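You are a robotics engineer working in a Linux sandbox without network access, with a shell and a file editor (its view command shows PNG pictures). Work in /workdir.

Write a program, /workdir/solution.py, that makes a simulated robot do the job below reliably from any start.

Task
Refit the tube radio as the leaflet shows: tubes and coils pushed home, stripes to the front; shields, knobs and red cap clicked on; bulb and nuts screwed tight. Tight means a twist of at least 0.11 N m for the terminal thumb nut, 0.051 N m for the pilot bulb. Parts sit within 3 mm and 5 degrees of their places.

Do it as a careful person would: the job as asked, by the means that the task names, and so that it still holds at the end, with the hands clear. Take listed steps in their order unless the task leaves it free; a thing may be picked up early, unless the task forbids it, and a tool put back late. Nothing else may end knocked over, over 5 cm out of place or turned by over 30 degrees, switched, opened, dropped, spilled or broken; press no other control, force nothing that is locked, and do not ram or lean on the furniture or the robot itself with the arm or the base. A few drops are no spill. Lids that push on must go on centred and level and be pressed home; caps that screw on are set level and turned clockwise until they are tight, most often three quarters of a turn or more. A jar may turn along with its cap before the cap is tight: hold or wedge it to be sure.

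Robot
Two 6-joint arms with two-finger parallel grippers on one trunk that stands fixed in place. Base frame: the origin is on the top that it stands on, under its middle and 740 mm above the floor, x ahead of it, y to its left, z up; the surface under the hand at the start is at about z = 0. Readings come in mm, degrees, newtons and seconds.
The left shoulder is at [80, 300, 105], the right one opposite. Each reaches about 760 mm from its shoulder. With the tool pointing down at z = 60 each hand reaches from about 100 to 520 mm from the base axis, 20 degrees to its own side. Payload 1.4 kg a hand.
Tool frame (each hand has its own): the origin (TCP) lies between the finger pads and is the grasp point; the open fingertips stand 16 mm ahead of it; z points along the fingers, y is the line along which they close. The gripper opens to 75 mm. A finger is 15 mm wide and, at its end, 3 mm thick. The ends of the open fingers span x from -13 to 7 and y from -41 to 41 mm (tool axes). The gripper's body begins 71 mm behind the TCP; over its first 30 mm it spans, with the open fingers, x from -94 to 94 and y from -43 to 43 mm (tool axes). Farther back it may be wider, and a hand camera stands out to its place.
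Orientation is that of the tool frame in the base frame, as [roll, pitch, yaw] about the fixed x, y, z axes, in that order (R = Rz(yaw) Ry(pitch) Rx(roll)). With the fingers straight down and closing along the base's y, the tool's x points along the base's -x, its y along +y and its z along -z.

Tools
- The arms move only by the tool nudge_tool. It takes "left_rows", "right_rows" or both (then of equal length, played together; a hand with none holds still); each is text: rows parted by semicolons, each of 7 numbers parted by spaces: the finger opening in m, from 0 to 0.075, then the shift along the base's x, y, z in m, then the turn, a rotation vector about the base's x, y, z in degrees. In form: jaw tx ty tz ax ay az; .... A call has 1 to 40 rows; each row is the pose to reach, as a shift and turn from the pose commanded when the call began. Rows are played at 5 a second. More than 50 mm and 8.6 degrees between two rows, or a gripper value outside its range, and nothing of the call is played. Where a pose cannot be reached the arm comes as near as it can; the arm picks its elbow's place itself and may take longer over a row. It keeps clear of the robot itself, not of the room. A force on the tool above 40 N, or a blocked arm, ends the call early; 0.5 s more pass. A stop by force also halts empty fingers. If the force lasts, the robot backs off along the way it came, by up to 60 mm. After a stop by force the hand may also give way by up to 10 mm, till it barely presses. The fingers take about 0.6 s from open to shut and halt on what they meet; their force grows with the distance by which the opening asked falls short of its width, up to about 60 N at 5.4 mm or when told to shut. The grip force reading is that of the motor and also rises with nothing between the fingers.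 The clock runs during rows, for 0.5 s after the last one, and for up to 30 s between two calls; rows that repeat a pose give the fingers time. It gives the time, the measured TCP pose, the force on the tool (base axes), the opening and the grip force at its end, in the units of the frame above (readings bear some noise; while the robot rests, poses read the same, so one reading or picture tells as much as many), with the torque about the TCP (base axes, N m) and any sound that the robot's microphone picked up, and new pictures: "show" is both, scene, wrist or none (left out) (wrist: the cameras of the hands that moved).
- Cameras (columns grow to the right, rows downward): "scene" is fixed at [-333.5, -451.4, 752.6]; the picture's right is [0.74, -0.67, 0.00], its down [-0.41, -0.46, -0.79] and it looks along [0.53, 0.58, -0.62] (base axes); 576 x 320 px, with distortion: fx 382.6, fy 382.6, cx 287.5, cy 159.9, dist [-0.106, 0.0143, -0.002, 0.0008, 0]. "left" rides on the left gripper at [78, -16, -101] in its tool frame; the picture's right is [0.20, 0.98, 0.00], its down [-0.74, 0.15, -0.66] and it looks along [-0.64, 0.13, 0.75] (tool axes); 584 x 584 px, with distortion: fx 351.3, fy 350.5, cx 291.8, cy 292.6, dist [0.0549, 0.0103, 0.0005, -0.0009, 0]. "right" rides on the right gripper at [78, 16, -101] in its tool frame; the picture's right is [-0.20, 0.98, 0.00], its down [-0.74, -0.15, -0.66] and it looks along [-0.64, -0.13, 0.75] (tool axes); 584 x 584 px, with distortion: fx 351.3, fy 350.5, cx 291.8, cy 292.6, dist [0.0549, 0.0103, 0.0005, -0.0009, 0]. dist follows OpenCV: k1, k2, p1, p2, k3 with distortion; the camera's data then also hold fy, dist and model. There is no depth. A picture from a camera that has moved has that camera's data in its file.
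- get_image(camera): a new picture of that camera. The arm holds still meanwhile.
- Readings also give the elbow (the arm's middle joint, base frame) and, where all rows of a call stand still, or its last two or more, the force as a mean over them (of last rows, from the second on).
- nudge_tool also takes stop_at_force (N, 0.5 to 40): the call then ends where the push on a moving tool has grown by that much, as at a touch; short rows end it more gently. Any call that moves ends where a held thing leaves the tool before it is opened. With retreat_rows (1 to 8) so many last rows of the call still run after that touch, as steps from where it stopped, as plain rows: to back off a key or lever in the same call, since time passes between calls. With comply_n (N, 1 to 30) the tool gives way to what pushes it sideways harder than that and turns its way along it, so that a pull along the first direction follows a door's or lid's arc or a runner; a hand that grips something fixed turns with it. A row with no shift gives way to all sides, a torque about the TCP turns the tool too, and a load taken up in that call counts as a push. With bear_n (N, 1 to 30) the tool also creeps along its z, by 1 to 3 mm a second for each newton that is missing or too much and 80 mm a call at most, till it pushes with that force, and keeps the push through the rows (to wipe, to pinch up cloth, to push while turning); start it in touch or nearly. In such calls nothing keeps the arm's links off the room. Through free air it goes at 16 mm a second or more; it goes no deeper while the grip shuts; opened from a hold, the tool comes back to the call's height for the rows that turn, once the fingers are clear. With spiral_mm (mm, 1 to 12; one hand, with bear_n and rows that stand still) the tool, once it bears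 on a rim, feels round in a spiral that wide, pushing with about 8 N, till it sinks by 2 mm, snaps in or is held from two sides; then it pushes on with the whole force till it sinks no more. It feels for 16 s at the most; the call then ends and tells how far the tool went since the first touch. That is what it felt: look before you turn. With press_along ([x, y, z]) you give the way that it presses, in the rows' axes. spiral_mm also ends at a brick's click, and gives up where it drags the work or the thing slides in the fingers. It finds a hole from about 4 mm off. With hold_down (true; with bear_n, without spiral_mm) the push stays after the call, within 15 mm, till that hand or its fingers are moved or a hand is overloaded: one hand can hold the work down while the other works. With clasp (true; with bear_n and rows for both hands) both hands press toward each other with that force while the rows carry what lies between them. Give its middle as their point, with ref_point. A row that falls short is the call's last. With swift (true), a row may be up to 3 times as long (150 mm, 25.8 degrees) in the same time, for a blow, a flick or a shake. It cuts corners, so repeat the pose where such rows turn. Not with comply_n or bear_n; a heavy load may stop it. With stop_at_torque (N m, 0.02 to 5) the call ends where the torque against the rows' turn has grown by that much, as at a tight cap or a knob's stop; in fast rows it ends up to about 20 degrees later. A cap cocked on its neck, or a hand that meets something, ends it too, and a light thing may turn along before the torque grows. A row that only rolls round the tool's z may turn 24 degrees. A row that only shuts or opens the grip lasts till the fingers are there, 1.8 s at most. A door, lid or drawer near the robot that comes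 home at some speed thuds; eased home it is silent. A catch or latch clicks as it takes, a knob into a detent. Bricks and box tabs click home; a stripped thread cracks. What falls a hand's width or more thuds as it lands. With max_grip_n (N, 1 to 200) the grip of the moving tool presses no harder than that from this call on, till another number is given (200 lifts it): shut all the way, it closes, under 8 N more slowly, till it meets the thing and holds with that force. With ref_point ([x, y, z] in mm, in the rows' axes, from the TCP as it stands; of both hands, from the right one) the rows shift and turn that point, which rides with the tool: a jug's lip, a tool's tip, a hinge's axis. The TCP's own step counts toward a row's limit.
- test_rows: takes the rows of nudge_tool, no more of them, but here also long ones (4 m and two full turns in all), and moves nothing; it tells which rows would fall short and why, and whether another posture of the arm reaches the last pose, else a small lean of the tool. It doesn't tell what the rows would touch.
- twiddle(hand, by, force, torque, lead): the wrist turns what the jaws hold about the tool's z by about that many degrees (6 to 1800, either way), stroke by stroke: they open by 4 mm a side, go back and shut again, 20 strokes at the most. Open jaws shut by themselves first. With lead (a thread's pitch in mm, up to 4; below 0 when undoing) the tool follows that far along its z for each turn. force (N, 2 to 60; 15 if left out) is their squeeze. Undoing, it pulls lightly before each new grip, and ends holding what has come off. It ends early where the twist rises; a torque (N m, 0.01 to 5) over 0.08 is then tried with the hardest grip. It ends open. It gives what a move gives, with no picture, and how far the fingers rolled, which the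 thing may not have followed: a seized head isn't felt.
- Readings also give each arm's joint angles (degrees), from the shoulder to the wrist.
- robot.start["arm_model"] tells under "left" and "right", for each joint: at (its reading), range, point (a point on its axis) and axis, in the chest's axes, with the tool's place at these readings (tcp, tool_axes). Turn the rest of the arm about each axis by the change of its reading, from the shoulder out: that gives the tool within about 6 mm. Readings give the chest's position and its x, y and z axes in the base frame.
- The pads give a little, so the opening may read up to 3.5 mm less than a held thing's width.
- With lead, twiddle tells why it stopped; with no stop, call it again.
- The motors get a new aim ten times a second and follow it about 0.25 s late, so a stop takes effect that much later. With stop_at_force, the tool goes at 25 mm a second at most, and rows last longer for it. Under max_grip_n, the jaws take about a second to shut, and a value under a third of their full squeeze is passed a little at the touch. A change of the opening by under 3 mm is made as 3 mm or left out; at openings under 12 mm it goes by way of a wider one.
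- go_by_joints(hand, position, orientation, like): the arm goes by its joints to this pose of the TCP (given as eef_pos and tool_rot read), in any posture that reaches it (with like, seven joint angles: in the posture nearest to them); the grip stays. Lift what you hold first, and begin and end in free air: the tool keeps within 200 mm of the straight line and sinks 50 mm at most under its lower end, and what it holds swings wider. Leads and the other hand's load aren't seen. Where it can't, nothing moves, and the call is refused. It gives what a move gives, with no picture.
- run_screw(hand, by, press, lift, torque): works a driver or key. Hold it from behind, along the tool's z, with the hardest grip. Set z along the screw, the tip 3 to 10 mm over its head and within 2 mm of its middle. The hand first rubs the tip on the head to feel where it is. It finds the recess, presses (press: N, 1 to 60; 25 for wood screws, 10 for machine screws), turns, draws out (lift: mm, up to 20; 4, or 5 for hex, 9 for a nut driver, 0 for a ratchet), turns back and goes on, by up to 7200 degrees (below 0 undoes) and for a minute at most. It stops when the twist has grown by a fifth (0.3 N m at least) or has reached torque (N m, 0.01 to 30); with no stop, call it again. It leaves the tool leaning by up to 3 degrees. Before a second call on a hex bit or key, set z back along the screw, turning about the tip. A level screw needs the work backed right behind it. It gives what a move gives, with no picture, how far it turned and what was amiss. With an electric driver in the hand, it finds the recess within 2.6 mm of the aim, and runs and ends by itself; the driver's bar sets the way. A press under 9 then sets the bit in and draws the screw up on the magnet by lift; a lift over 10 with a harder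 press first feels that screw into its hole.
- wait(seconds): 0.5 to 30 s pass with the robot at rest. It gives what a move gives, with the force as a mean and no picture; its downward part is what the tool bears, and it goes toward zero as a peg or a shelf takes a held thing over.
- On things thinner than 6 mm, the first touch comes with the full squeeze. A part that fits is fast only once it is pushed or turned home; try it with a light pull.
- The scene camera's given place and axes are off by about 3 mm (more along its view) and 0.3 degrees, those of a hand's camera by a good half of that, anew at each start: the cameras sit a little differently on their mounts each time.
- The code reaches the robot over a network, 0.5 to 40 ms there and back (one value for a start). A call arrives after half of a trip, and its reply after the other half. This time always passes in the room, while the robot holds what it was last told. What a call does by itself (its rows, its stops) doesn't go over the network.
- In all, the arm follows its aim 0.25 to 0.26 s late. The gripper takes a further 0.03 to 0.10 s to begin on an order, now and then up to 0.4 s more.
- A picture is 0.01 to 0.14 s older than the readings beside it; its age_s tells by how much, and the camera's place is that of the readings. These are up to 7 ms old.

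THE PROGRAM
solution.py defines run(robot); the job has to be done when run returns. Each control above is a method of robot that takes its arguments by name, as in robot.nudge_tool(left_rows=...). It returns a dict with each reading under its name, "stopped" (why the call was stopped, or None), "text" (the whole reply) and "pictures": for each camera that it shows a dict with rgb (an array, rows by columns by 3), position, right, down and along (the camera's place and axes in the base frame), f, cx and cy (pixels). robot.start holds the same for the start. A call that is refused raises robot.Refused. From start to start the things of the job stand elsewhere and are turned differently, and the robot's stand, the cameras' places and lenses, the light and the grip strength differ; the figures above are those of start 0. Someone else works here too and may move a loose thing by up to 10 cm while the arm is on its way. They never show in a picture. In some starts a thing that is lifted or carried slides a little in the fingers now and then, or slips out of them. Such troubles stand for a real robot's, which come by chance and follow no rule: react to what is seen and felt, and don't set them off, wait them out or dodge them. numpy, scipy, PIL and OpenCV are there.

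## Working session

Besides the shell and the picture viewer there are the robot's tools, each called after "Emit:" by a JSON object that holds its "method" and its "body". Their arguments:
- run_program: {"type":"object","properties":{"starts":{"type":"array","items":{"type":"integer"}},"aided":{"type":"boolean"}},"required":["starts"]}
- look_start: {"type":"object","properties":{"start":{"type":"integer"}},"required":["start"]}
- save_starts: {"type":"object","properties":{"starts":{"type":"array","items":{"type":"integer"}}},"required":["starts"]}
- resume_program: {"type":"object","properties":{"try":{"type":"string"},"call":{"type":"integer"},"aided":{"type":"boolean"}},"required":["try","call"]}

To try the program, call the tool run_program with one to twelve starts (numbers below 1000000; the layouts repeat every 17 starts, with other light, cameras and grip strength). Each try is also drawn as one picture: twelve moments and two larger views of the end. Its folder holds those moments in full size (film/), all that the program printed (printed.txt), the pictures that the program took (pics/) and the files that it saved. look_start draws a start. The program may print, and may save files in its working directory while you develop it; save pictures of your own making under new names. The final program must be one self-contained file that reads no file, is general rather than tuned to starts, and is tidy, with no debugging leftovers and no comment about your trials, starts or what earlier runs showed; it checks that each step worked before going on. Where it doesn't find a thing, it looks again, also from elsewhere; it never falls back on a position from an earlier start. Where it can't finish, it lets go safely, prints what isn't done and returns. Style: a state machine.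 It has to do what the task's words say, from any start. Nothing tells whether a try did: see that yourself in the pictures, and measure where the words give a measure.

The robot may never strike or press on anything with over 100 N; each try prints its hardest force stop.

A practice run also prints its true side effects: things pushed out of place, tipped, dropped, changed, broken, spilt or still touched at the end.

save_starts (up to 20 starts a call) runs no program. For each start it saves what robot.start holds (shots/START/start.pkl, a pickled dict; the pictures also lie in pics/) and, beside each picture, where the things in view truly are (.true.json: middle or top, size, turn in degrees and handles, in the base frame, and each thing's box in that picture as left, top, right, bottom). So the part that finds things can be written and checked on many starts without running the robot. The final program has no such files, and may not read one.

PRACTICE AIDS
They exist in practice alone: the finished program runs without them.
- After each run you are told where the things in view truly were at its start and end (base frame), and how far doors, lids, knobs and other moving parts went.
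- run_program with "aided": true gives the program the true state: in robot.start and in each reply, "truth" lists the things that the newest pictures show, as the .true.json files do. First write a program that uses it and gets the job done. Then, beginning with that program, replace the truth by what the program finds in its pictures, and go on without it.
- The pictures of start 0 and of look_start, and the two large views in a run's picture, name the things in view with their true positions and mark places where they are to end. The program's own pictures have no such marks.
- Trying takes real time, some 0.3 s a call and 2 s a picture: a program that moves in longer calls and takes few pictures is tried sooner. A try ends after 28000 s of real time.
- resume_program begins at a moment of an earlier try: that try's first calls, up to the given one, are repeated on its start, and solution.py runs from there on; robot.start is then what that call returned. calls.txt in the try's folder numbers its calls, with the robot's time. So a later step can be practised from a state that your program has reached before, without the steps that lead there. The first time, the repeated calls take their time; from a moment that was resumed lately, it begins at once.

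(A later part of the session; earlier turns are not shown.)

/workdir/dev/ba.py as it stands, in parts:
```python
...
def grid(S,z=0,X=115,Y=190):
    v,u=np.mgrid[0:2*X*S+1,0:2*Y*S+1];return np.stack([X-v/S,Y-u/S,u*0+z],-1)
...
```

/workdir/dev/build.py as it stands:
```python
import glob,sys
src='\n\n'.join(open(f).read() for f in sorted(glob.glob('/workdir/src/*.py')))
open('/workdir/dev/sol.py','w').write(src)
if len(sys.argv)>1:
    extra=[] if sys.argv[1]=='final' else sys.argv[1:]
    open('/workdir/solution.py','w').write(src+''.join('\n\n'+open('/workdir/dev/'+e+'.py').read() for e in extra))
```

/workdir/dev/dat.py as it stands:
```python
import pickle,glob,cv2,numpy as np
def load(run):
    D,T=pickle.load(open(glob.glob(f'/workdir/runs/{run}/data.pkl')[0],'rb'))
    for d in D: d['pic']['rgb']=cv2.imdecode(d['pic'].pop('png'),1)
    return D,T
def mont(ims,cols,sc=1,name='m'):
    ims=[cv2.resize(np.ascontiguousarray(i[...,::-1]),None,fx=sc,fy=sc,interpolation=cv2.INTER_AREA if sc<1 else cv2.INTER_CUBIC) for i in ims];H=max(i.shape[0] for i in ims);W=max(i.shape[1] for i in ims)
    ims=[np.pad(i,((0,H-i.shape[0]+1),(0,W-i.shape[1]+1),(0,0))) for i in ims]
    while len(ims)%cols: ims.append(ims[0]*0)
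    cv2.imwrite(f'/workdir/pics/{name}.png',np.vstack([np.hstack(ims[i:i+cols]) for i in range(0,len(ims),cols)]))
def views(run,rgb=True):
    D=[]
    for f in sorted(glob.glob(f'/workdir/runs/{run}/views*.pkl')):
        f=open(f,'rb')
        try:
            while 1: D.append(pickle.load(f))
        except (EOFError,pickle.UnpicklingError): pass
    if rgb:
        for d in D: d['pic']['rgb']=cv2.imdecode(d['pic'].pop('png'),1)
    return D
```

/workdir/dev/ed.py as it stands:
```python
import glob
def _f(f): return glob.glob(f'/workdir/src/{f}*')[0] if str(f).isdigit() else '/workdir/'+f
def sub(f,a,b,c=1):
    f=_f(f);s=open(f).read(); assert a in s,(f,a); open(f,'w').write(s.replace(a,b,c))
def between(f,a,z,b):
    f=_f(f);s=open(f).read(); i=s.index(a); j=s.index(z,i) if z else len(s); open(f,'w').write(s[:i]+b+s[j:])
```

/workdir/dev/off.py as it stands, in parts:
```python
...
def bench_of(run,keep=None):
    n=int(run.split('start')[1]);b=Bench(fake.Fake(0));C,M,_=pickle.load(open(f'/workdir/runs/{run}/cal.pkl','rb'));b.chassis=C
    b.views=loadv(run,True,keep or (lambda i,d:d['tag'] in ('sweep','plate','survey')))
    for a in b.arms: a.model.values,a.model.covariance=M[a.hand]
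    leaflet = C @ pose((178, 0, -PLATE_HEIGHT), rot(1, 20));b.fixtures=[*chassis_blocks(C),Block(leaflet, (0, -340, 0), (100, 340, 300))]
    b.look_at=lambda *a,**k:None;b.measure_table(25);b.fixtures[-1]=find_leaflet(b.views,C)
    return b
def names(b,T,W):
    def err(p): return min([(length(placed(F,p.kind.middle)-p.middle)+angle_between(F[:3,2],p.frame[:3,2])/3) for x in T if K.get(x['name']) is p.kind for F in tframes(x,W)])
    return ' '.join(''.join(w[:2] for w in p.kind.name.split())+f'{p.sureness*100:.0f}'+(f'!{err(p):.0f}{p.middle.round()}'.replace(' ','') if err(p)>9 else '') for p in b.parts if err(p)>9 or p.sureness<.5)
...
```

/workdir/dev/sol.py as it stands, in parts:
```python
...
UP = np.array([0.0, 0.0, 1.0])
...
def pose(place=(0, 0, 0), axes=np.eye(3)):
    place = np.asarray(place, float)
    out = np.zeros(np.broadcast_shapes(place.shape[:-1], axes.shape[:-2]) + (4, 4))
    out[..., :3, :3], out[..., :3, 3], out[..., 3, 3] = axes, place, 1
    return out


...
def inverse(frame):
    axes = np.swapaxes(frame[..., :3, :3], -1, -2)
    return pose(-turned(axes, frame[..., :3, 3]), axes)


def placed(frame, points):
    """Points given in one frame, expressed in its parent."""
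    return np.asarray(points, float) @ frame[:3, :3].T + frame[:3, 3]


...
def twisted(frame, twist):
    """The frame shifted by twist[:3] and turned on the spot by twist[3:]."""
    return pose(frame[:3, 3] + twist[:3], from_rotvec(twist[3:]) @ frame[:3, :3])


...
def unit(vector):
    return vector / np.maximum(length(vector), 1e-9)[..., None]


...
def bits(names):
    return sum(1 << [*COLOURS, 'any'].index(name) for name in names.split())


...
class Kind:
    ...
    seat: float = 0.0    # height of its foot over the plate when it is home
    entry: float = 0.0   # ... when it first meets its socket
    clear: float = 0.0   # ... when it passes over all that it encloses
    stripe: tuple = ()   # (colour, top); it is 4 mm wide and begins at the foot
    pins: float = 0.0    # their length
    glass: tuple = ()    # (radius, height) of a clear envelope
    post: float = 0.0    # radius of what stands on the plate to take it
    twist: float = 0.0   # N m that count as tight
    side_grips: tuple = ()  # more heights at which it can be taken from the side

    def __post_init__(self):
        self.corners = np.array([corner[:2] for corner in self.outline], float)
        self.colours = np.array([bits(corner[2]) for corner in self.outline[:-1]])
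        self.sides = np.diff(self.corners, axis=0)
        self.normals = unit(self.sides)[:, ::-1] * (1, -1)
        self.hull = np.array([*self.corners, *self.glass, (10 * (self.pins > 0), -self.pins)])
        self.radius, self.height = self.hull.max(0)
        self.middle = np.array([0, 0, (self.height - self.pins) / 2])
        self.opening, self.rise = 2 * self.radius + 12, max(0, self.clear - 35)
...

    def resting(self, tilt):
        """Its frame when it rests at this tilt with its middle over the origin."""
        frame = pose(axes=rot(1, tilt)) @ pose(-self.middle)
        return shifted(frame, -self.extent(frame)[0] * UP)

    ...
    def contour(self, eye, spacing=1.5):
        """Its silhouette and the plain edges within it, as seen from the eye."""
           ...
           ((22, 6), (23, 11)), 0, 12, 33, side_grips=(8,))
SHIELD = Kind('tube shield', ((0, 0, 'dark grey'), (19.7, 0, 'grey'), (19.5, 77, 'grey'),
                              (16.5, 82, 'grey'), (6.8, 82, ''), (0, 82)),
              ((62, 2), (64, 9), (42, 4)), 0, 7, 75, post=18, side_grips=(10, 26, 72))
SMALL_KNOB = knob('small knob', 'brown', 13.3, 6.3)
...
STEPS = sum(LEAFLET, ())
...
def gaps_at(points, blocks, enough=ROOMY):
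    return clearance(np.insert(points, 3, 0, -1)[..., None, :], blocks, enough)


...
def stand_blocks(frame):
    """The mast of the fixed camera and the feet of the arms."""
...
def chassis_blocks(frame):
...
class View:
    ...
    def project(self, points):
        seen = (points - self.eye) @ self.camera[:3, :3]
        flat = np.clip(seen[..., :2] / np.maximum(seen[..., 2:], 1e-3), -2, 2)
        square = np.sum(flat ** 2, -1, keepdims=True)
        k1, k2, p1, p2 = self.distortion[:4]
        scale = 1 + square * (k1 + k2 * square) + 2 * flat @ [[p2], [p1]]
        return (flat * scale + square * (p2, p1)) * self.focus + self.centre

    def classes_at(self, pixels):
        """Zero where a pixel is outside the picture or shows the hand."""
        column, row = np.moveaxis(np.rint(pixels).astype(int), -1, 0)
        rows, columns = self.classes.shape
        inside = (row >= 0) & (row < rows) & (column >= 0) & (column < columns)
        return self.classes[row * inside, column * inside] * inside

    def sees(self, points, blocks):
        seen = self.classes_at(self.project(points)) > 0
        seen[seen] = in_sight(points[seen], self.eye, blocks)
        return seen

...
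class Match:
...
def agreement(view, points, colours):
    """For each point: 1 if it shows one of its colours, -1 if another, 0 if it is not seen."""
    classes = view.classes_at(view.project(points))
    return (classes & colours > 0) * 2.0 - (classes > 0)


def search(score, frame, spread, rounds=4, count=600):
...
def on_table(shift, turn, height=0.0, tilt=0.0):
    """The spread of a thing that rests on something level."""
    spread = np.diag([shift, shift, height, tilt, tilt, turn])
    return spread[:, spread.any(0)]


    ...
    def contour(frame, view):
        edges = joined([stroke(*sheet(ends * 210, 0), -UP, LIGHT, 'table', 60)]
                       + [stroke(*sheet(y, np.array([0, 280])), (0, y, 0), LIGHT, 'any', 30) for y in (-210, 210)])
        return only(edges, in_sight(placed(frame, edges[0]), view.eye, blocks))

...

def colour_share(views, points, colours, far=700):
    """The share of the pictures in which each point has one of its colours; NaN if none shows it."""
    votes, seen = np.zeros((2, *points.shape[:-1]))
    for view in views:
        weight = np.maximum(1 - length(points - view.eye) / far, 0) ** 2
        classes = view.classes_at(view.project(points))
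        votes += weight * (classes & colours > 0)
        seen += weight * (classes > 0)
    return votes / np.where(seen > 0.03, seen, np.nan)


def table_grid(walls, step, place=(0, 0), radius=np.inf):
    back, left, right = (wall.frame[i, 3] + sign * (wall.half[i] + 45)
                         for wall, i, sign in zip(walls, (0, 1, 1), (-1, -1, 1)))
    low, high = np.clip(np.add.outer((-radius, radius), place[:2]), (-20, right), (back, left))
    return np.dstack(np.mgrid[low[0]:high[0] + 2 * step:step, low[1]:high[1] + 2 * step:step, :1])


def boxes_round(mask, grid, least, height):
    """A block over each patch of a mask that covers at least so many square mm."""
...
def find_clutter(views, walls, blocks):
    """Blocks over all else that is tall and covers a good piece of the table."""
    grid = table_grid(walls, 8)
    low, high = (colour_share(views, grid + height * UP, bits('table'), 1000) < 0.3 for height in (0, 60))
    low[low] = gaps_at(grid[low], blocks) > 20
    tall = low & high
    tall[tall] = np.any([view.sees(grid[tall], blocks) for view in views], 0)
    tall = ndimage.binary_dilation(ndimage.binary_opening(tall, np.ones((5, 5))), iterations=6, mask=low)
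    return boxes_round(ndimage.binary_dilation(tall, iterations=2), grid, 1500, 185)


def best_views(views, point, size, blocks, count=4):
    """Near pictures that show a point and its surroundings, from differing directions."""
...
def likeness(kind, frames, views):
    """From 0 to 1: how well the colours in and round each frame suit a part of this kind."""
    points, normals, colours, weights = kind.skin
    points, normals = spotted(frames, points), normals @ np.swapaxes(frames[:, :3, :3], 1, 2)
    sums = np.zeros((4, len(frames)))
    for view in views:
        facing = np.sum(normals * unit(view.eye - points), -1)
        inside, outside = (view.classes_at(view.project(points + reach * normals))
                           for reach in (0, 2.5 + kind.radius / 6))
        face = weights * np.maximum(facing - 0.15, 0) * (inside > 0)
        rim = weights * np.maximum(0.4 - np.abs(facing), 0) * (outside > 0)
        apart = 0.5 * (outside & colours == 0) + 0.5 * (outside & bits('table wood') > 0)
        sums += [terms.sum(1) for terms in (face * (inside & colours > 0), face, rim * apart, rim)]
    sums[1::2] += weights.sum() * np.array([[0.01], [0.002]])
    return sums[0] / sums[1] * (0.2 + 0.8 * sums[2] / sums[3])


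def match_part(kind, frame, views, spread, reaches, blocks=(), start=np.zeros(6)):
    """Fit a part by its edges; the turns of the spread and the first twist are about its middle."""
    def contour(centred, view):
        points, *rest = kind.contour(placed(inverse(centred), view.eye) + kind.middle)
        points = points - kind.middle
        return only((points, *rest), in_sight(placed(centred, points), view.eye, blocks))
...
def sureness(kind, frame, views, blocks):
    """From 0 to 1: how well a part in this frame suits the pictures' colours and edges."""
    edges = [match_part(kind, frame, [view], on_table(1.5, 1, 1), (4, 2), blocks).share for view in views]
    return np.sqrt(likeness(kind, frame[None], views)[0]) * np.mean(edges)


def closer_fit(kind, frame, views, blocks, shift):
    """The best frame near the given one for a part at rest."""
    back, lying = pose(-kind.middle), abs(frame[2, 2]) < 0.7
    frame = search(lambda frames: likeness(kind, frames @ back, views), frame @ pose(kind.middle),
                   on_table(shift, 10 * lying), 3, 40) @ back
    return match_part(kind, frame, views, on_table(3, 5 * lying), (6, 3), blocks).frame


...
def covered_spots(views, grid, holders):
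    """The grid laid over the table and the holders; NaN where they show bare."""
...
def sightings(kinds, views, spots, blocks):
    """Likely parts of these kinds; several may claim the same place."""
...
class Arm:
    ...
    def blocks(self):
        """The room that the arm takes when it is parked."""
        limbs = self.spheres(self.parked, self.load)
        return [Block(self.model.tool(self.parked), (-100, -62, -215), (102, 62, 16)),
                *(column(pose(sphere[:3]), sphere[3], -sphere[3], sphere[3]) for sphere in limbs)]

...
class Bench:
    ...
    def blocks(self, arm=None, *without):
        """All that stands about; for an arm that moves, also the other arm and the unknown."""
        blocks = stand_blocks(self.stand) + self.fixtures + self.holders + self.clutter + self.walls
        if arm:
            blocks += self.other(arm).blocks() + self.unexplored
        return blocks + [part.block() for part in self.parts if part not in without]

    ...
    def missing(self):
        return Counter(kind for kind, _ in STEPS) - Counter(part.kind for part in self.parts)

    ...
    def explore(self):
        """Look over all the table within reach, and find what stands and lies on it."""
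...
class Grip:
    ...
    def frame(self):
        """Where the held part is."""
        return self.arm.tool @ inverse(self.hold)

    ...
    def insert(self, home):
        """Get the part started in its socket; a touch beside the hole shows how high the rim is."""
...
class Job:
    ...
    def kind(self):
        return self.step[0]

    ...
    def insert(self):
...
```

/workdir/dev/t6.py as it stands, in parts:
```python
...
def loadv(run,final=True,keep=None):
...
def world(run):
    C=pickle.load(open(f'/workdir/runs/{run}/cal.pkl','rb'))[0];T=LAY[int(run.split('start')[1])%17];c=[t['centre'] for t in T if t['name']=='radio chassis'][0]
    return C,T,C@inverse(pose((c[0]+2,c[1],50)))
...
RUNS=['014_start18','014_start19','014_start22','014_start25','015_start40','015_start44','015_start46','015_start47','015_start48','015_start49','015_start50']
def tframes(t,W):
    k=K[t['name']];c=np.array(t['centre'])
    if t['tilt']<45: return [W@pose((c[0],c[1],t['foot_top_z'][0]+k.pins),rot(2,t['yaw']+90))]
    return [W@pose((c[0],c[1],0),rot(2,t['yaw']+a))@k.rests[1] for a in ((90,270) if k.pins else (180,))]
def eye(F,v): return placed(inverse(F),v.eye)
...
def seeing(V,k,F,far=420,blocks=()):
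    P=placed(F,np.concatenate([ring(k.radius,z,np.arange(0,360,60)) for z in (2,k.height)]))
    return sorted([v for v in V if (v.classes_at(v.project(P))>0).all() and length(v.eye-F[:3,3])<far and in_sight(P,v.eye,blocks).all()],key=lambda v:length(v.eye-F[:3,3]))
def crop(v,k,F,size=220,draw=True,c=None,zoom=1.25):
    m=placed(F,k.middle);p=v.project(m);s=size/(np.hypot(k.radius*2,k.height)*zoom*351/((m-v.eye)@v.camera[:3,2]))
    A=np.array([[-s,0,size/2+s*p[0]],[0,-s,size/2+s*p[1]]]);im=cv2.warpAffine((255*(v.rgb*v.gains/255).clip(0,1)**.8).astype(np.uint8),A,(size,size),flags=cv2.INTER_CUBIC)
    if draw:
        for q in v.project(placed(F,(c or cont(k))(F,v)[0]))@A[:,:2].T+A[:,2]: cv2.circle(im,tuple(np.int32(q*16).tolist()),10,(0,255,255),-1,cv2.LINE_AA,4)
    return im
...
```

```bash
cd /workdir/dev; cat > c1.py <<'E'
from off import *
for run in [RUNS[int(i)] for i in sys.argv[1:]]:
    b=bench_of(run);b.explore();grid=table_grid(b.walls,4);S=covered_spots(b.views,grid,b.holders);S[gaps_at(grid+UP,b.clutter)>0]=np.nan;cl=b.clutter;b.clutter=[];t=time.time()
    P=sorted(sightings(set(k for k,_ in STEPS),b.views,S,b.blocks()),key=lambda p:-p.sureness)[:3]
    print(run,[(c.frame[:2,3].round(),c.half[:2].round()) for c in cl],round(time.time()-t),[(p.kind.name,round(float(p.sureness),2)) for p in P],[k.name for k in b.missing()],flush=True)
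E
export OMP_NUM_THREADS=1 OPENBLAS_NUM_THREADS=1; (python c1.py 0 1 2 3 4 5 > /tmp/o1 2>&1 & python c1.py 6 7 8 9 10 > /tmp/o2 2>&1; wait); cat /tmp/o1 /tmp/o2 | sed 's/array//g'; grep -h "^stand" ../runs/024*/log.txt | sed 's/leaflet.*//'
```

```text
014_start18 [(([ 612., -486.]), ([88., 84.])), (([622., 720.]), ([75., 55.]))] 2 [('tube shield', 0.41), ('tube shield', 0.38), ('tube shield', 0.38)] []
014_start19 [(([ 632., -446.]), ([88., 80.])), (([651., 758.]), ([84., 54.]))] 3 [('tube shield', 0.52), ('tube shield', 0.49), ('small knob', 0.37)] []
014_start22 [(([476., 174.]), ([100.,  44.])), (([ 654., -310.]), ([62., 85.])), (([652., 874.]), ([69., 52.]))] 5 [('tube shield', 0.44), ('tube shield', 0.4), ('tube shield', 0.4)] ['tube shield']
014_start25 [(([ 656., -400.]), ([72., 80.])), (([674., 798.]), ([83., 52.]))] 2 [('tube shield', 0.46), ('tube shield', 0.45), ('tube shield', 0.45)] []
015_start40 [(([ 656., -796.]), ([66., 89.])), (([670., 396.]), ([77., 62.])), (([ 684., -448.]), ([68., 52.]))] 2 [('large knob', 0.44), ('large knob', 0.41), ('large knob', 0.41)] ['tube shield']
015_start44 [(([ 656., -467.]), ([74., 95.])), (([662., 736.]), ([78., 52.]))] 2 [('large knob', 0.31), ('large knob', 0.27), ('tube shield', 0.26)] []
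015_start46 [(([ 660., -370.]), ([84., 76.])), (([664., 846.]), ([75., 58.]))] 2 [('tube shield', 0.46), ('tube shield', 0.45), ('tube shield', 0.42)] []
015_start47 [(([ 648., -630.]), ([84., 80.]))] 1 [('large knob', 0.29), ('tube shield', 0.29), ('tube shield', 0.28)] []
015_start48 [(([ 601., -494.]), ([80., 86.])), (([612., 708.]), ([83., 55.]))] 2 [('tube shield', 0.54), ('tube shield', 0.42), ('tube shield', 0.36)] []
015_start49 [(([ 632., -386.]), ([88., 80.])), (([646., 816.]), ([78., 52.]))] 2 [('tube shield', 0.36), ('large knob', 0.3), ('large knob', 0.29)] []
015_start50 [(([ 632., -307.]), ([66., 95.])), (([630., 890.]), ([69., 55.]))] 3 [('tube shield', 0.4), ('large knob', 0.3), ('tube shield', 0.29)] []
stand [-0.2 -0.1] clutter [('[637.4 -311.1]', '[60.5 83.2]'), ('[650. 880.]', '[83.2 52.1]'), ('[644. 534.]', '[76. 68.]')] 
stand [0.3 0.2] clutter [('[620. -486.]', '[88. 84.]'), ('[638. 716.]', '[77.5 52.1]')] 
stand [0.2 0.] clutter [('[641.6 -443.4]', '[71.9 89.4]'), ('[648. 758.]', '[80.4 52.1]')] 
stand [-0.3 0.3] clutter [('[656. -630.]', '[84. 80.]')] 
stand [-0.4 0.] clutter [('[648. -640.]', '[84. 80.]'), ('[640. 548.]', '[54.9 54.9]')] 
stand [-0.3 -0.2] clutter [('[484. 162.]', '[88. 44.]'), ('[663. -308.4]', '[61.3 83.]'), ('[660. 870.]', '[68. 60.]')] 
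stand [-0.4 1.9] clutter [('[656. -796.]', '[88. 80.]'), ('[654. 390.]', '[54.9 57.7]')] 
stand [-0.7 -0.] clutter [('[648. -616.]', '[88. 80.]'), ('[646. 570.]', '[54.9 52.1]')] 
stand [-0.1 -0.1] clutter [('[669.6 -399.2]', '[67.2 90.]'), ('[672.8 794.4]', '[86.4 53.5]')] 
```

```bash
cd /workdir/dev; cat > /tmp/e.py <<'E'
import sys; sys.path.insert(0,'/workdir/dev')
from ed import *
sub(44,"def colour_share(views, points, colours, far=700):","def colour_share(views, points, colours, far=700, blocks=()):")
sub(44,"""        classes = view.classes_at(view.project(points))
        votes""","""        classes = view.classes_at(view.project(points))
        if blocks:
            classes *= view.sees(points, blocks)
        votes""")
between(44,"    low, high = (colour_share(views, grid + height","    return boxes_round(ndimage.binary_dilation(tall",'''    low = colour_share(views, grid, bits('table'), 1000) < 0.3
    low[low] = gaps_at(grid[low], blocks) > 20
    tall = low.copy()
    for height in (0, 60):
        tall[tall] = colour_share(views, grid[tall] + height * UP, bits('table'), 1000, blocks) < 0.3
    tall = ndimage.binary_dilation(ndimage.binary_opening(tall, np.ones((7, 7))), iterations=6, mask=low)
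''')
E
python /tmp/e.py; python build.py; cat > c1.py <<'E'
from off import *
for run in [RUNS[int(i)] for i in sys.argv[1:]]:
    b=bench_of(run);b.explore()
    print(run,b.chassis[:2,3].round(),[(c.frame[:2,3].round(),c.half[:2].round()) for c in b.clutter],[k.name for k in b.missing()],names(b,*world(run)[1:]),flush=True)
E
export OMP_NUM_THREADS=1 OPENBLAS_NUM_THREADS=1; (python c1.py 0 1 2 3 4 5 > /tmp/o1 2>&1 & python c1.py 6 7 8 9 10 > /tmp/o2 2>&1; wait); cat /tmp/o1 /tmp/o2 | sed 's/array//g'
```

```text
014_start18 [288. 100.] [(([ 612., -486.]), ([88., 84.]))] [] potu45 tush41!60[115.118.20.] tush39
014_start19 [312. 136.] [(([ 632., -446.]), ([88., 80.]))] [] potu42
014_start22 [324. 256.] [(([ 654., -310.]), ([62., 85.]))] [] tush44 potu37
014_start25 [336. 172.] [(([ 656., -400.]), ([72., 80.]))] [] potu47 tush47
015_start40 [ 336. -212.] [(([670., 393.]), ([75., 62.])), (([ 672., -812.]), ([66., 66.]))] [] tush43 tush31!283[608.-763.20.]
015_start44 [324. 112.] [(([ 652., -469.]), ([77., 90.]))] [] potu50 tush50 tush49 smkn45
015_start46 [336. 220.] [(([ 660., -370.]), ([84., 76.])), (([664., 846.]), ([75., 58.]))] [] tush45 tush44
015_start47 [324. -44.] [(([ 648., -630.]), ([84., 80.]))] [] retu47 tush41 smkn40!957[640.572.12.]
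015_start48 [276.  88.] [(([ 601., -494.]), ([80., 86.])), (([606., 702.]), ([75., 55.]))] [] potu49 tush47 tush45
015_start49 [312. 196.] [(([ 632., -386.]), ([88., 80.]))] [] tush59!787[552.526.20.] tush48!61[256.-257.20.] potu46 tush41
015_start50 [300. 268.] [(([ 632., -307.]), ([66., 95.]))] [] tush51!60[203.24.20.] tush43 lakn47!1152[372.898.18.]
```

```bash
cd /workdir/dev; sed -i 's/np.ones((7, 7))), iterations=6/np.ones((5, 5))), iterations=6/' ../src/44_finding.py; python build.py; export OMP_NUM_THREADS=1 OPENBLAS_NUM_THREADS=1; (python c1.py 0 1 2 3 4 5 > /tmp/o1 2>&1 & python c1.py 6 7 8 9 10 > /tmp/o2 2>&1; wait); cat /tmp/o1 /tmp/o2 | sed 's/array//g'
cat > sh1.py <<'E'
from t6 import *
ims=[]
for run in RUNS:
    C,T,W=world(run);V=loadv(run);B=chassis_blocks(C)
    for t in T:
        if t['name']=='tube shield':
            F=tframes(t,W)[0];S=seeing(V,SHIELD,F,400,B)
            if not S: continue
            e=[unit(eye(F,v)-SHIELD.middle)[2] for v in S]
            for i in {int(np.argmax(e)),int(np.argmin(e))}:
                if abs(e[i])>.3: im=crop(S[i],SHIELD,F,160,False,zoom=1.1);cv2.putText(im,f'{run[-2:]} {e[i]:.1f}',(2,12),0,.4,(255,255,0));ims.append((e[i],im))
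mont([i for e,i in sorted(ims,key=lambda x:x[0])],8,name='sh')
E
python sh1.py
```

```text
014_start18 [288. 100.] [(([ 612., -486.]), ([88., 84.])), (([622., 720.]), ([75., 55.]))] [] potu45 tush41!60[115.118.20.] tush39
014_start19 [312. 136.] [(([ 632., -446.]), ([88., 80.])), (([651., 758.]), ([84., 54.]))] [] potu42
014_start22 [324. 256.] [(([ 654., -310.]), ([62., 85.])), (([652., 874.]), ([69., 52.]))] [] tush44 potu37
014_start25 [336. 172.] [(([ 656., -400.]), ([72., 80.])), (([674., 798.]), ([83., 52.]))] [] potu47 tush47
015_start40 [ 336. -212.] [(([ 656., -796.]), ([66., 89.])), (([670., 396.]), ([77., 62.]))] ['tube shield'] tush43
015_start44 [324. 112.] [(([ 656., -467.]), ([74., 95.])), (([662., 736.]), ([78., 52.]))] [] potu50 tush50 tush49 smkn45
015_start46 [336. 220.] [(([ 660., -370.]), ([84., 76.])), (([664., 846.]), ([75., 58.]))] [] tush45 tush44
015_start47 [324. -44.] [(([ 648., -630.]), ([84., 80.]))] [] retu47 tush41 smkn40!957[640.572.12.]
015_start48 [276.  88.] [(([ 601., -494.]), ([80., 86.])), (([612., 708.]), ([83., 55.]))] [] potu49 tush47 tush45
015_start49 [312. 196.] [(([ 632., -386.]), ([88., 80.]))] [] tush59!787[552.526.20.] tush48!61[256.-257.20.] potu46 tush41
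015_start50 [300. 268.] [(([ 632., -307.]), ([66., 95.])), (([630., 890.]), ([69., 55.]))] [] tush51!60[203.24.20.] tush43 lakn47!1152[372.898.18.]
```

View /workdir/pics/sh.png

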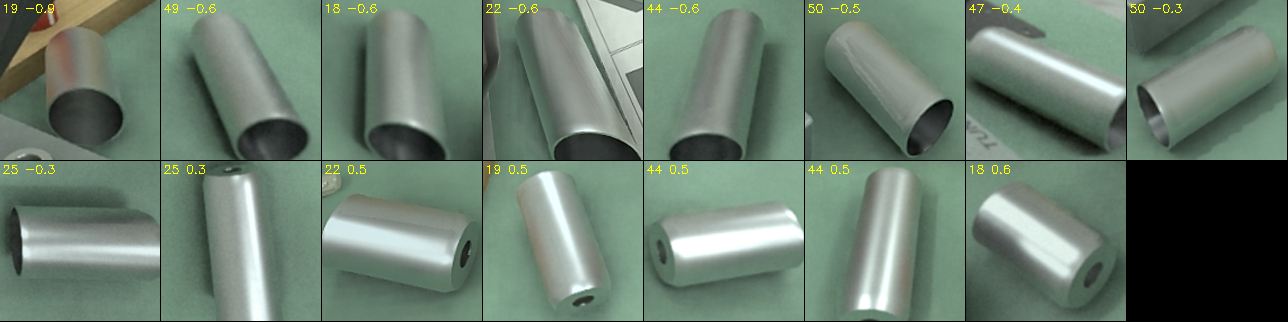

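```bash
cd /workdir/dev; cat > sh2.py <<'E'
from t6 import *
R=[]
for run in [RUNS[int(i)] for i in sys.argv[1:]]:
    C,T,W=world(run);V=loadv(run);B=chassis_blocks(C)+stand_blocks(W)
    for t in T:
        if t['name']=='tube shield':
            F=tframes(t,W)[0];G=twisted(F@pose(SHIELD.middle),np.r_[0,0,0,0,0,180])@pose(-SHIELD.middle);S=best_views(V,placed(F,SHIELD.middle),20,B)
            if not S: continue
            def ev(F,S): X=closer_fit(SHIELD,F,S,B,5);return sureness(SHIELD,X,S,B),placed(inverse(F),placed(X,SHIELD.middle))-SHIELD.middle
            a,b=ev(F,S),ev(G,S)
            print(run[-2:],f'{a[0]:.2f}/{b[0]:.2f} ax {a[1][2]:4.1f}',*[f'| {unit(eye(F,v)-SHIELD.middle)[2]:4.1f} {ev(F,[v])[0]:.2f}/{ev(G,[v])[0]:.2f}' for v in S])
E
export OMP_NUM_THREADS=1 OPENBLAS_NUM_THREADS=1; python sh2.py 0 1 2 3 4 5 6 7 8 9 10 | cut -c1-21 > /tmp/o1; cat > /tmp/e.py <<'E'
import sys; sys.path.insert(0,'/workdir/dev')
from ed import *
sub(30,"from the side\n","from the side\n    when_lying: 'Kind' = None  # its looks then, if they differ\n")
sub(30,"    def resting(self, tilt):",'''    def looks(self, frame):
        return self.when_lying if self.when_lying and abs(frame[2, 2]) < 0.5 else self

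    def resting(self, tilt):''')
sub(30,"SHIELD = Kind('tube shield'",'''# The closed end of a lying shield mirrors the table.
LYING_SHIELD = Kind('lying shield', ((0, 0, 'dark grey'), (19.7, 0, 'grey'), (19.5, 77, 'grey table'),
                                     (16.5, 82, 'table wood'), (6.8, 82, 'dark grey'), (0, 82)))
SHIELD = Kind('tube shield\'''')
sub(30,"post=18, side_grips=(10, 26, 72))","post=18, side_grips=(10, 26, 72),\n              when_lying=LYING_SHIELD)")
sub(44,"points, normals, colours, weights = kind.skin","points, normals, colours, weights = kind.looks(frames[-1]).skin")
sub(44,"points, *rest = kind.contour(","points, *rest = kind.looks(frame).contour(")
E
python /tmp/e.py; python build.py; python sh2.py 0 1 2 3 4 5 6 7 8 9 10 | paste /tmp/o1 -
```

```text
18 0.51/0.43 ax -0.7 	18 0.48/0.31 ax -0.9 | -0.4 0.36/0.21 |  0.2 0.17/0.49 |  0.3 0.44/0.41 | -0.7 0.27/0.21
18 0.41/0.42 ax -3.7 	18 0.38/0.23 ax -3.7 |  0.1 0.30/0.32 | -0.3 0.30/0.32 | -0.2 0.24/0.24 | -0.9 0.55/0.27
19 0.51/0.41 ax  0.0 	19 0.55/0.41 ax  0.5 |  0.1 0.35/0.49 |  0.3 0.24/0.47 |  0.9 0.56/0.26 |  0.5 0.58/0.45
19 0.57/0.46 ax  0.4 	19 0.56/0.20 ax  0.4 | -0.2 0.45/0.28 | -0.9 0.48/0.16 |  0.0 0.38/0.33 | -0.0 0.63/0.20
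22 0.41/0.40 ax  0.6 	22 0.49/0.31 ax  0.5 | -0.6 0.53/0.20 |  0.0 0.62/0.36 |  0.4 0.31/0.35 |  0.1 0.36/0.33
22 0.56/0.48 ax  0.8 	22 0.57/0.26 ax  0.6 |  0.1 0.36/0.41 | -0.7 0.55/0.33 |  0.5 0.55/0.25
25 0.51/0.32 ax -0.0 	25 0.45/0.30 ax -0.8 | -0.3 0.31/0.22 | -0.1 0.57/0.36 | -0.1 0.46/0.25
25 0.53/0.45 ax -2.1 	25 0.51/0.38 ax -0.5 |  0.3 0.42/0.34 | -0.3 0.48/0.27 |  0.3 0.29/0.37 | -0.2 0.26/0.30
40 0.29/0.46 ax  0.9 	40 0.24/0.45 ax  0.7 |  0.1 0.35/0.48 | -0.2 0.19/0.19
44 0.50/0.38 ax  0.1 	44 0.58/0.35 ax  0.8 | -0.6 0.46/0.29 |  0.5 0.62/0.28 |  0.9 0.69/0.30 |  0.2 0.23/0.23
44 0.51/0.39 ax  1.7 	44 0.45/0.36 ax  1.5 |  0.2 0.20/0.37 | -0.0 0.32/0.35 | -0.5 0.45/0.17 |  0.5 0.57/0.23
46 0.44/0.37 ax -1.9 	46 0.35/0.35 ax -2.1 |  0.2 0.33/0.42 |  0.4 0.30/0.25 |  0.8 0.29/0.24 |  0.5 0.24/0.22
46 0.43/0.35 ax -4.2 	46 0.45/0.37 ax -2.8 | -0.1 0.23/0.20 |  0.5 0.29/0.37 |  0.9 0.65/0.28 |  0.4 0.29/0.36
47 0.33/0.31 ax -1.3 	47 0.45/0.34 ax -0.3 | -0.1 0.52/0.42 |  0.1 0.23/0.44 |  0.7 0.33/0.28 | -0.4 0.23/0.22
47 0.43/0.35 ax -2.2 	47 0.45/0.24 ax -2.4 | -0.3 0.31/0.27 |  0.5 0.20/0.29 | -0.2 0.29/0.22 |  0.3 0.41/0.36
48 0.35/0.34 ax -0.9 	48 0.32/0.32 ax -0.3 |  0.2 0.26/0.28 | -0.4 0.19/0.20 | -0.0 0.52/0.22 |  0.2 0.28/0.51
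48 0.46/0.30 ax  0.9 	48 0.26/0.34 ax  0.3 |  0.1 0.35/0.20 | -0.0 0.32/0.24 |  0.3 0.37/0.38
49 0.40/0.37 ax -0.2 	49 0.44/0.35 ax -0.2 |  0.3 0.29/0.32 | -0.6 0.36/0.23 |  0.2 0.34/0.47 | -0.1 0.45/0.29
49 0.51/0.46 ax  0.0 	49 0.48/0.31 ax -0.1 |  0.2 0.32/0.38 | -0.4 0.50/0.39 | -0.0 0.44/0.35 | -0.2 0.39/0.32
50 0.42/0.40 ax -2.0 	50 0.53/0.41 ax -1.0 |  0.2 0.26/0.48 |  0.8 0.61/0.20 |  0.3 0.26/0.26 |  0.4 0.28/0.15
50 0.54/0.49 ax  1.1 	50 0.52/0.40 ax  1.0 |  0.3 0.24/0.35 | -0.4 0.26/0.52 | -0.3 0.33/0.26 |  0.0 0.51/0.50
```

```bash
cd /workdir/dev; cat > sh3.py <<'E'
from t6 import *
ims=[]
for run in [RUNS[int(i)] for i in sys.argv[1:]]:
    C,T,W=world(run);V=loadv(run);B=chassis_blocks(C)+stand_blocks(W)
    for t in T:
        if t['name']=='tube shield':
            F=tframes(t,W)[0];S=best_views(V,placed(F,SHIELD.middle),20,B);X=closer_fit(SHIELD,F,S,B,5)
            for v in (S*2)[:3]:
                m=match_part(SHIELD,X,[v],on_table(1.5,1,1),(4,2),B)
                im=crop(v,LYING_SHIELD,m.frame,230,zoom=1.1);cv2.putText(im,f'{run[-2:]} L{likeness(SHIELD,X[None],[v])[0]:.2f} E{m.share:.2f}',(2,12),0,.45,(255,255,0));ims.append(im)
mont(ims,6,name='sh')
E
export OMP_NUM_THREADS=1 OPENBLAS_NUM_THREADS=1; python sh3.py 6 8 0
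```

```text
(no output)
```

View /workdir/pics/sh.png

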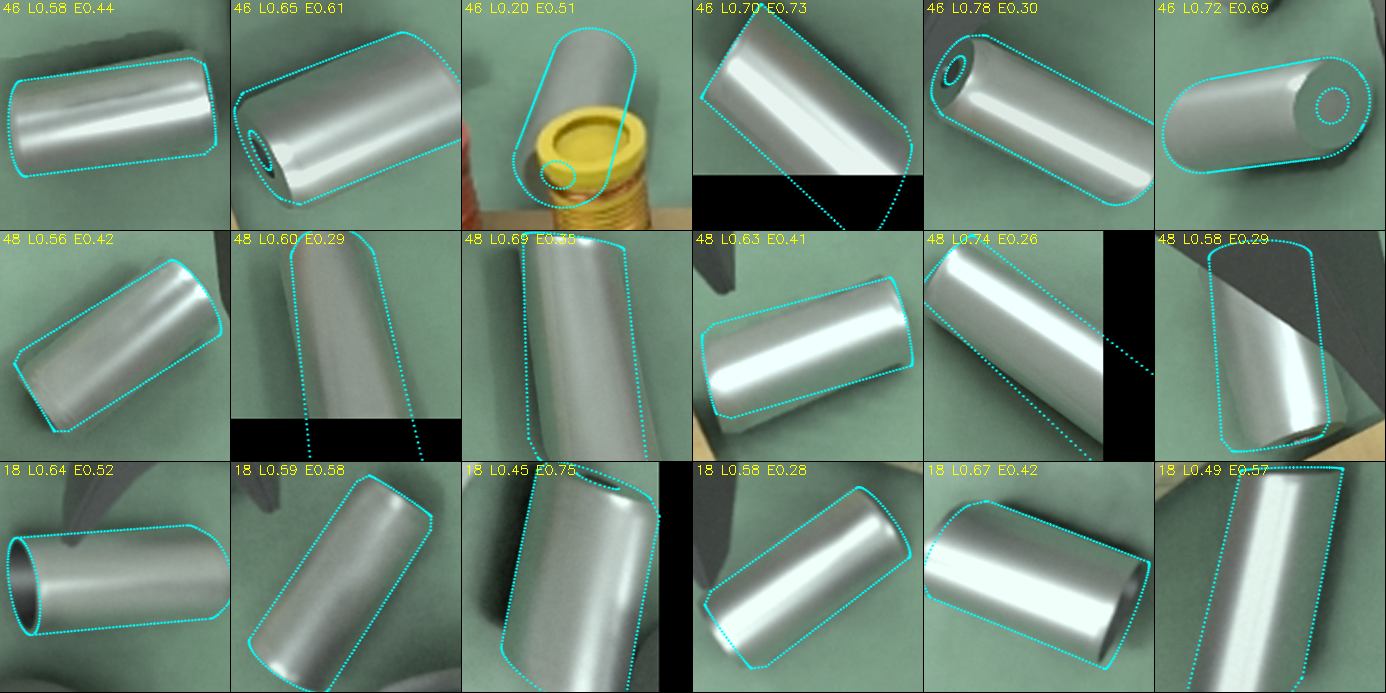

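```bash
cd /workdir; ls; ls runs | tail -12; wc -l src/*; cat dev/build.py; cat dev/hook.py dev/kk.py dev/hook3.py 2>/dev/null | head -220; df -h /workdir | tail -1
```

```text
dev
pics
runs
shots
solution.py
src
start0
022_start22
024_start51
024_start52
024_start53
024_start54
024_start55
024_start56
024_start57
024_start58
024_start59
025_start55
025_start57
    19 src/00_head.py
    87 src/10_geometry.py
   152 src/20_kinematics.py
    43 src/25_contours.py
   198 src/30_things.py
   107 src/35_room.py
   157 src/40_vision.py
    71 src/42_plate.py
   230 src/44_finding.py
   249 src/60_arm.py
   216 src/65_bench.py
   201 src/70_planning.py
   291 src/80_handling.py
   212 src/90_job.py
  2233 total
import glob,sys
src='\n\n'.join(open(f).read() for f in sorted(glob.glob('/workdir/src/*.py')))
open('/workdir/dev/sol.py','w').write(src)
if len(sys.argv)>1:
    extra=[] if sys.argv[1]=='final' else sys.argv[1:]
    open('/workdir/solution.py','w').write(src+''.join('\n\n'+open('/workdir/dev/'+e+'.py').read() for e in extra))
import pickle, time, os
np.set_printoptions(precision=1, suppress=True, linewidth=170)
cv2.setNumThreads(0)
F = open('log.txt', 'w'); TR = {}; TAG = ['']; NV = [0]
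def pr(*a): print(*a, file=F, flush=True)
_look = Arm.look
def look(a):
    v = _look(a); r = a.reply; p = dict(r['pictures'][a.hand]); v.truth = r.get('truth') or []
    for t in v.truth: TR[t['name'], tuple(t['centre'])] = t
    p['png'] = cv2.imencode('.png', p.pop('rgb'))[1]
    PICS = open(f'views{NV[0]//30:02d}.pkl', 'ab')
    pickle.dump(dict(tag=TAG[0], hand=a.hand, joints=a.joints.copy(), width=a.width, pic=p, truth=v.truth, mount=a.model.given_mount, values=a.model.values, gains=a.gains, clock=r['clock']), PICS); PICS.close()
    v.number = NV[0]; NV[0] += 1
    return v
Arm.look = look
K = {k.name: k for k, _ in STEPS}; K['terminal thumb nut'] = NUT; K['red bulb cap'] = CAP
WW = [np.eye(4)]; JOB = [None]; T0 = time.time()
def f1(x): return re.sub(r' +', ' ', np.array2string(np.asarray(x, float), precision=1, suppress_small=True, separator=' ')).replace('[ ', '[').replace(' ]', ']')
def after(cls, name):
    def deco(g):
        f = getattr(cls, name)
        def w(s, *a, **k):
            pre = (s.hold.copy(), s.target.copy(), s.anchor.copy()) if hasattr(s, 'hold') else None; r = f(s, *a, **k); g(s, r, pre, *a, **k); return r
        setattr(cls, name, w)
    return deco
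def clock(): return round(max(a.reply['clock'] for a in JOB[0].bench.arms))
LASTV = [None]
@after(Arm, 'look')
def _(a, v, pre): LASTV[0] = v
def truth_of(kind, frame):
    t = [t for t in LASTV[0].truth if K.get(t['name']) is kind]
    if not t: return ''
    m = placed(frame, kind.middle); t = min(t, key=lambda t: length(placed(WW[0], t['centre'])-m))
    return f"T{f1(placed(WW[0], t['centre'])-m)} y{t['yaw']:.0f}/{wrapped(heading(frame[:3,0])-90):.0f} t{t['tilt']}/{angle_between(frame[:3,2],UP):.0f}"
HELD = open('held.pkl', 'wb')
def keep(k, F): pickle.dump((LASTV[0].number, k.name, F), HELD); HELD.flush()
@after(Grip, 'measure')
def _(g, m, pre, v):
    pr('  meas', v.number, f1(twist_between(inverse(pre[0]), inverse(g.hold))), f'{m.share:.2f}/{m.found:.0f}', truth_of(g.kind, g.frame), 'SLIP'*bool(length((inverse(pre[2])-inverse(g.anchor))[:3, 3]) > .01)); keep(g.kind, g.frame)
@after(Grip, 'refit')
def _(g, s, pre, *a): pr('  refit', LASTV[0].number, f1(twist_between(pre[1], g.target)), f'{s:.2f}', g.part.stripe_seen, truth_of(g.kind, g.target)); keep(g.kind, g.target)
@after(Grip, 'line_up')
def _(g, r, pre, *a): pr('  line', f1(r), 'trim', f1(g.arm.trim), clock())
@after(Grip, 'sight')
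def _(g, r, pre, home): pr('  plate', f1(twist_between(home, g.target)))
@after(Grip, 'push')
def _(g, r, pre, f): pr('   push', f, f1(twist_between(g.target, g.frame)[:5]), f1(g.arm.force), g.arm.heard)
@after(Grip, 'feel')
def _(g, r, pre, reach, w): pr('  feel', reach, w, f1(twist_between(g.target, g.frame)[:3]))
@after(Grip, 'close')
def _(g, r, pre, *a): pr('  close', f1(twist_between(inverse(pre[0]), inverse(g.hold))), g.arm.width, 'trim', f1(g.arm.trim))
@after(Arm, 'send')
def _(a, r, pre, aims, **k):
    if 'stop_at_torque' in k: g = JOB[0].grip; pr('   stroke', LASTV[0].number, len(aims), f'h {g.height:.1f} w {a.width}', a.torque.tolist(), r[:18], truth_of(g.kind, g.target))
    elif r: pr('  STOP', a.hand, r[:200], f1(a.joints), f1(a.force))
    if not r and a.aim is not aims[-1]: pr('  SHORT', a.hand, f1(twist_between(a.aim, aims[-1])), f1(a.joints))
    if a.reply.get('heard'): pr('  heard', a.reply['heard'])
@after(Arm, 'refused_leg')
def _(a, r, pre, w):
    if r is not None: pr('  refused', a.hand, f1(w[r]), f1(w[r+1]))
@after(Bench, 'gauge')
def _(b, r, pre, p, home, v): pr('  gauge', v.number, r and round(r, 1), truth_of(p.kind, home)); keep(p.kind, shifted(home, (r or 0)*UP))
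@after(Bench, 'look_at')
def _(b, v, pre, t, *a, **k): pr('   look', f1(t), v and (v.number, v.model.hand, f1(v.eye-t)))
@after(Bench, 'inspect')
def _(b, p, pre, old):
    pr('  insp', LASTV[0].number, f'{old.sureness:.2f}', p and (round(float(p.sureness), 2), f1(p.middle-old.middle), truth_of(p.kind, p.frame))); keep(old.kind, (p or old).frame)
@after(Bench, 'seek_stripe')
def _(b, r, pre, p): pr('  stripe', LASTV[0].number, p.stripe_seen, truth_of(p.kind, p.frame))
@after(Bench, 'find_radio')
def _(b, r, pre):
    T = pickle.load(open('/workdir/dev/LAY.pkl', 'rb'))[int(os.getcwd().split('start')[1]) % 17]
    c = [t['centre'] for t in T if t['name'] == 'radio chassis'][0]; WW[0] = b.chassis@inverse(pose((c[0]+2, c[1], 50))); WW.append(T)
OLD = [[]]
@after(Bench, 'take_stock')
def _(b, r, pre, *a):
    def err(p): return min([length(placed(WW[0], t['centre'])-p.middle) for t in WW[1] if K.get(t['name']) is p.kind])
    def name(p): return ''.join(w[:3] for w in p.kind.name.split())+f'{p.sureness*100:.0f}'+(f'!{f1(p.middle.round())}' if err(p) > 9 else '')+'^'*bool(p.frame[2, 2] < -.7)
    pr('  stock', *['+'+name(p) for p in b.parts if p not in OLD[0]], *['-'+name(p) for p in OLD[0] if p not in b.parts], 'missing', [k.name for k in b.missing()]); OLD[0] = list(b.parts)
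class Pk(pickle.Pickler):
    def persistent_id(s, o):
        if isinstance(o, tuple) and len(o) == 2 and isinstance(o[0], Kind): return f'STEPS[{STEPS.index(o)}]'
        if isinstance(o, Kind): return f'K[{o.name!r}]'
        if o is JOB[0].robot: return 'ROBOT'
        if isinstance(o, View): return 'None'
        if isinstance(o, type) and globals().get(o.__name__) is o: return o.__name__
NS = [0]; LIMIT = [6000, 14]
def wrap_state(name):
    f = getattr(Job, name)
    def w(j):
        JOB[0] = j; TAG[0] = name; t = time.process_time()
        if name in ('choose', 'plan'):
            NS[0] += 1; os.makedirs('st', exist_ok=True)
            for a in j.bench.arms: a.reply = {k: v for k, v in a.reply.items() if k != 'pictures'}
            with open(f'st/{NS[0]}.pkl', 'wb') as o: Pk(o).dump((j, WW))
        pr(f' {name.upper()}', f's{NS[0]}'*(name in ('choose', 'plan')), max(a.reply['clock'] for a in j.bench.arms), f'real {time.time()-T0:.0f} cpu {t:.0f}')
        if time.time()-T0 > LIMIT[0] or sum(j.troubles.values()) > LIMIT[1]: pr('ABORT'); return State.DONE
        try: r = f(j)
        except Exception as e: pr('TROUBLE', name, j.step and j.kind.name, repr(e)[:200]); raise
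        if name == 'plan' and j.grip: h = j.grip.hold; pr('MOVE', j.kind.name, clock(), f'cost {COST[0]:.1f}', j.grip.arm.hand, 'pitch', round(np.degrees(np.arctan2(-h[2, 0], -h[2, 2]))), f1(j.part.middle), '->', f1(j.grip.move.goal[:3, 3]), j.grip.move.to_socket, f'wider {j.grip.move.opening-j.kind.opening:.0f} cpu {time.process_time()-t:.1f}')
        if name == 'check' and r is State.CHOOSE: pr('DONE', len(j.done), j.kind.name, clock(), j.part.fast, truth_of(j.kind, j.home))
        if name == 'survey': b = j.bench; pickle.dump((b.chassis, {a.hand: (a.model.values, a.model.covariance) for a in b.arms}, []), open('cal.pkl', 'wb')); pr('stand', f1((b.stand-WW[0])[:2, 3]), 'clutter', [(f1(c.frame[:2, 3]), f1(c.half[:2])) for c in b.clutter], 'leaflet', f1(b.fixtures[-1].half), 'holders', [f1(h.half[:2]) for h in b.holders])
        return r
    setattr(Job, name, w)
for s_ in State:
    if s_.name != 'DONE': wrap_state(s_.name.lower())
COST = [0]
@after(Planner, 'next_move')
def _(p, r, pre): COST[0] = r and r.cost
@after(Planner, 'objection')
def _(p, r, pre, e):
    if r: a, t, o = p.hand_at(e); pr('   objection', r, *map(int, e), f1(a.room(a.model.joints(t), [], o)[1]))
@after(Grip, 'touched')
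def _(g, r, pre, m): pr('  touched', f1((g.frame-g.arm.tool@inverse(pre[0]))[:3, 3]))
def load_job(path, robot):
    class U(pickle.Unpickler):
        def persistent_load(s, i): return robot if i == 'ROBOT' else eval(i)
    j, w = U(open(path, 'rb')).load(); WW[:] = w; j.bench.views = []; JOB[0] = j
    j.bench.__dict__.setdefault('strays', set()); j.bench.__dict__.setdefault('phantoms', [])
    return j
/dev/vda        252G  2.3G   79G   3% /
```

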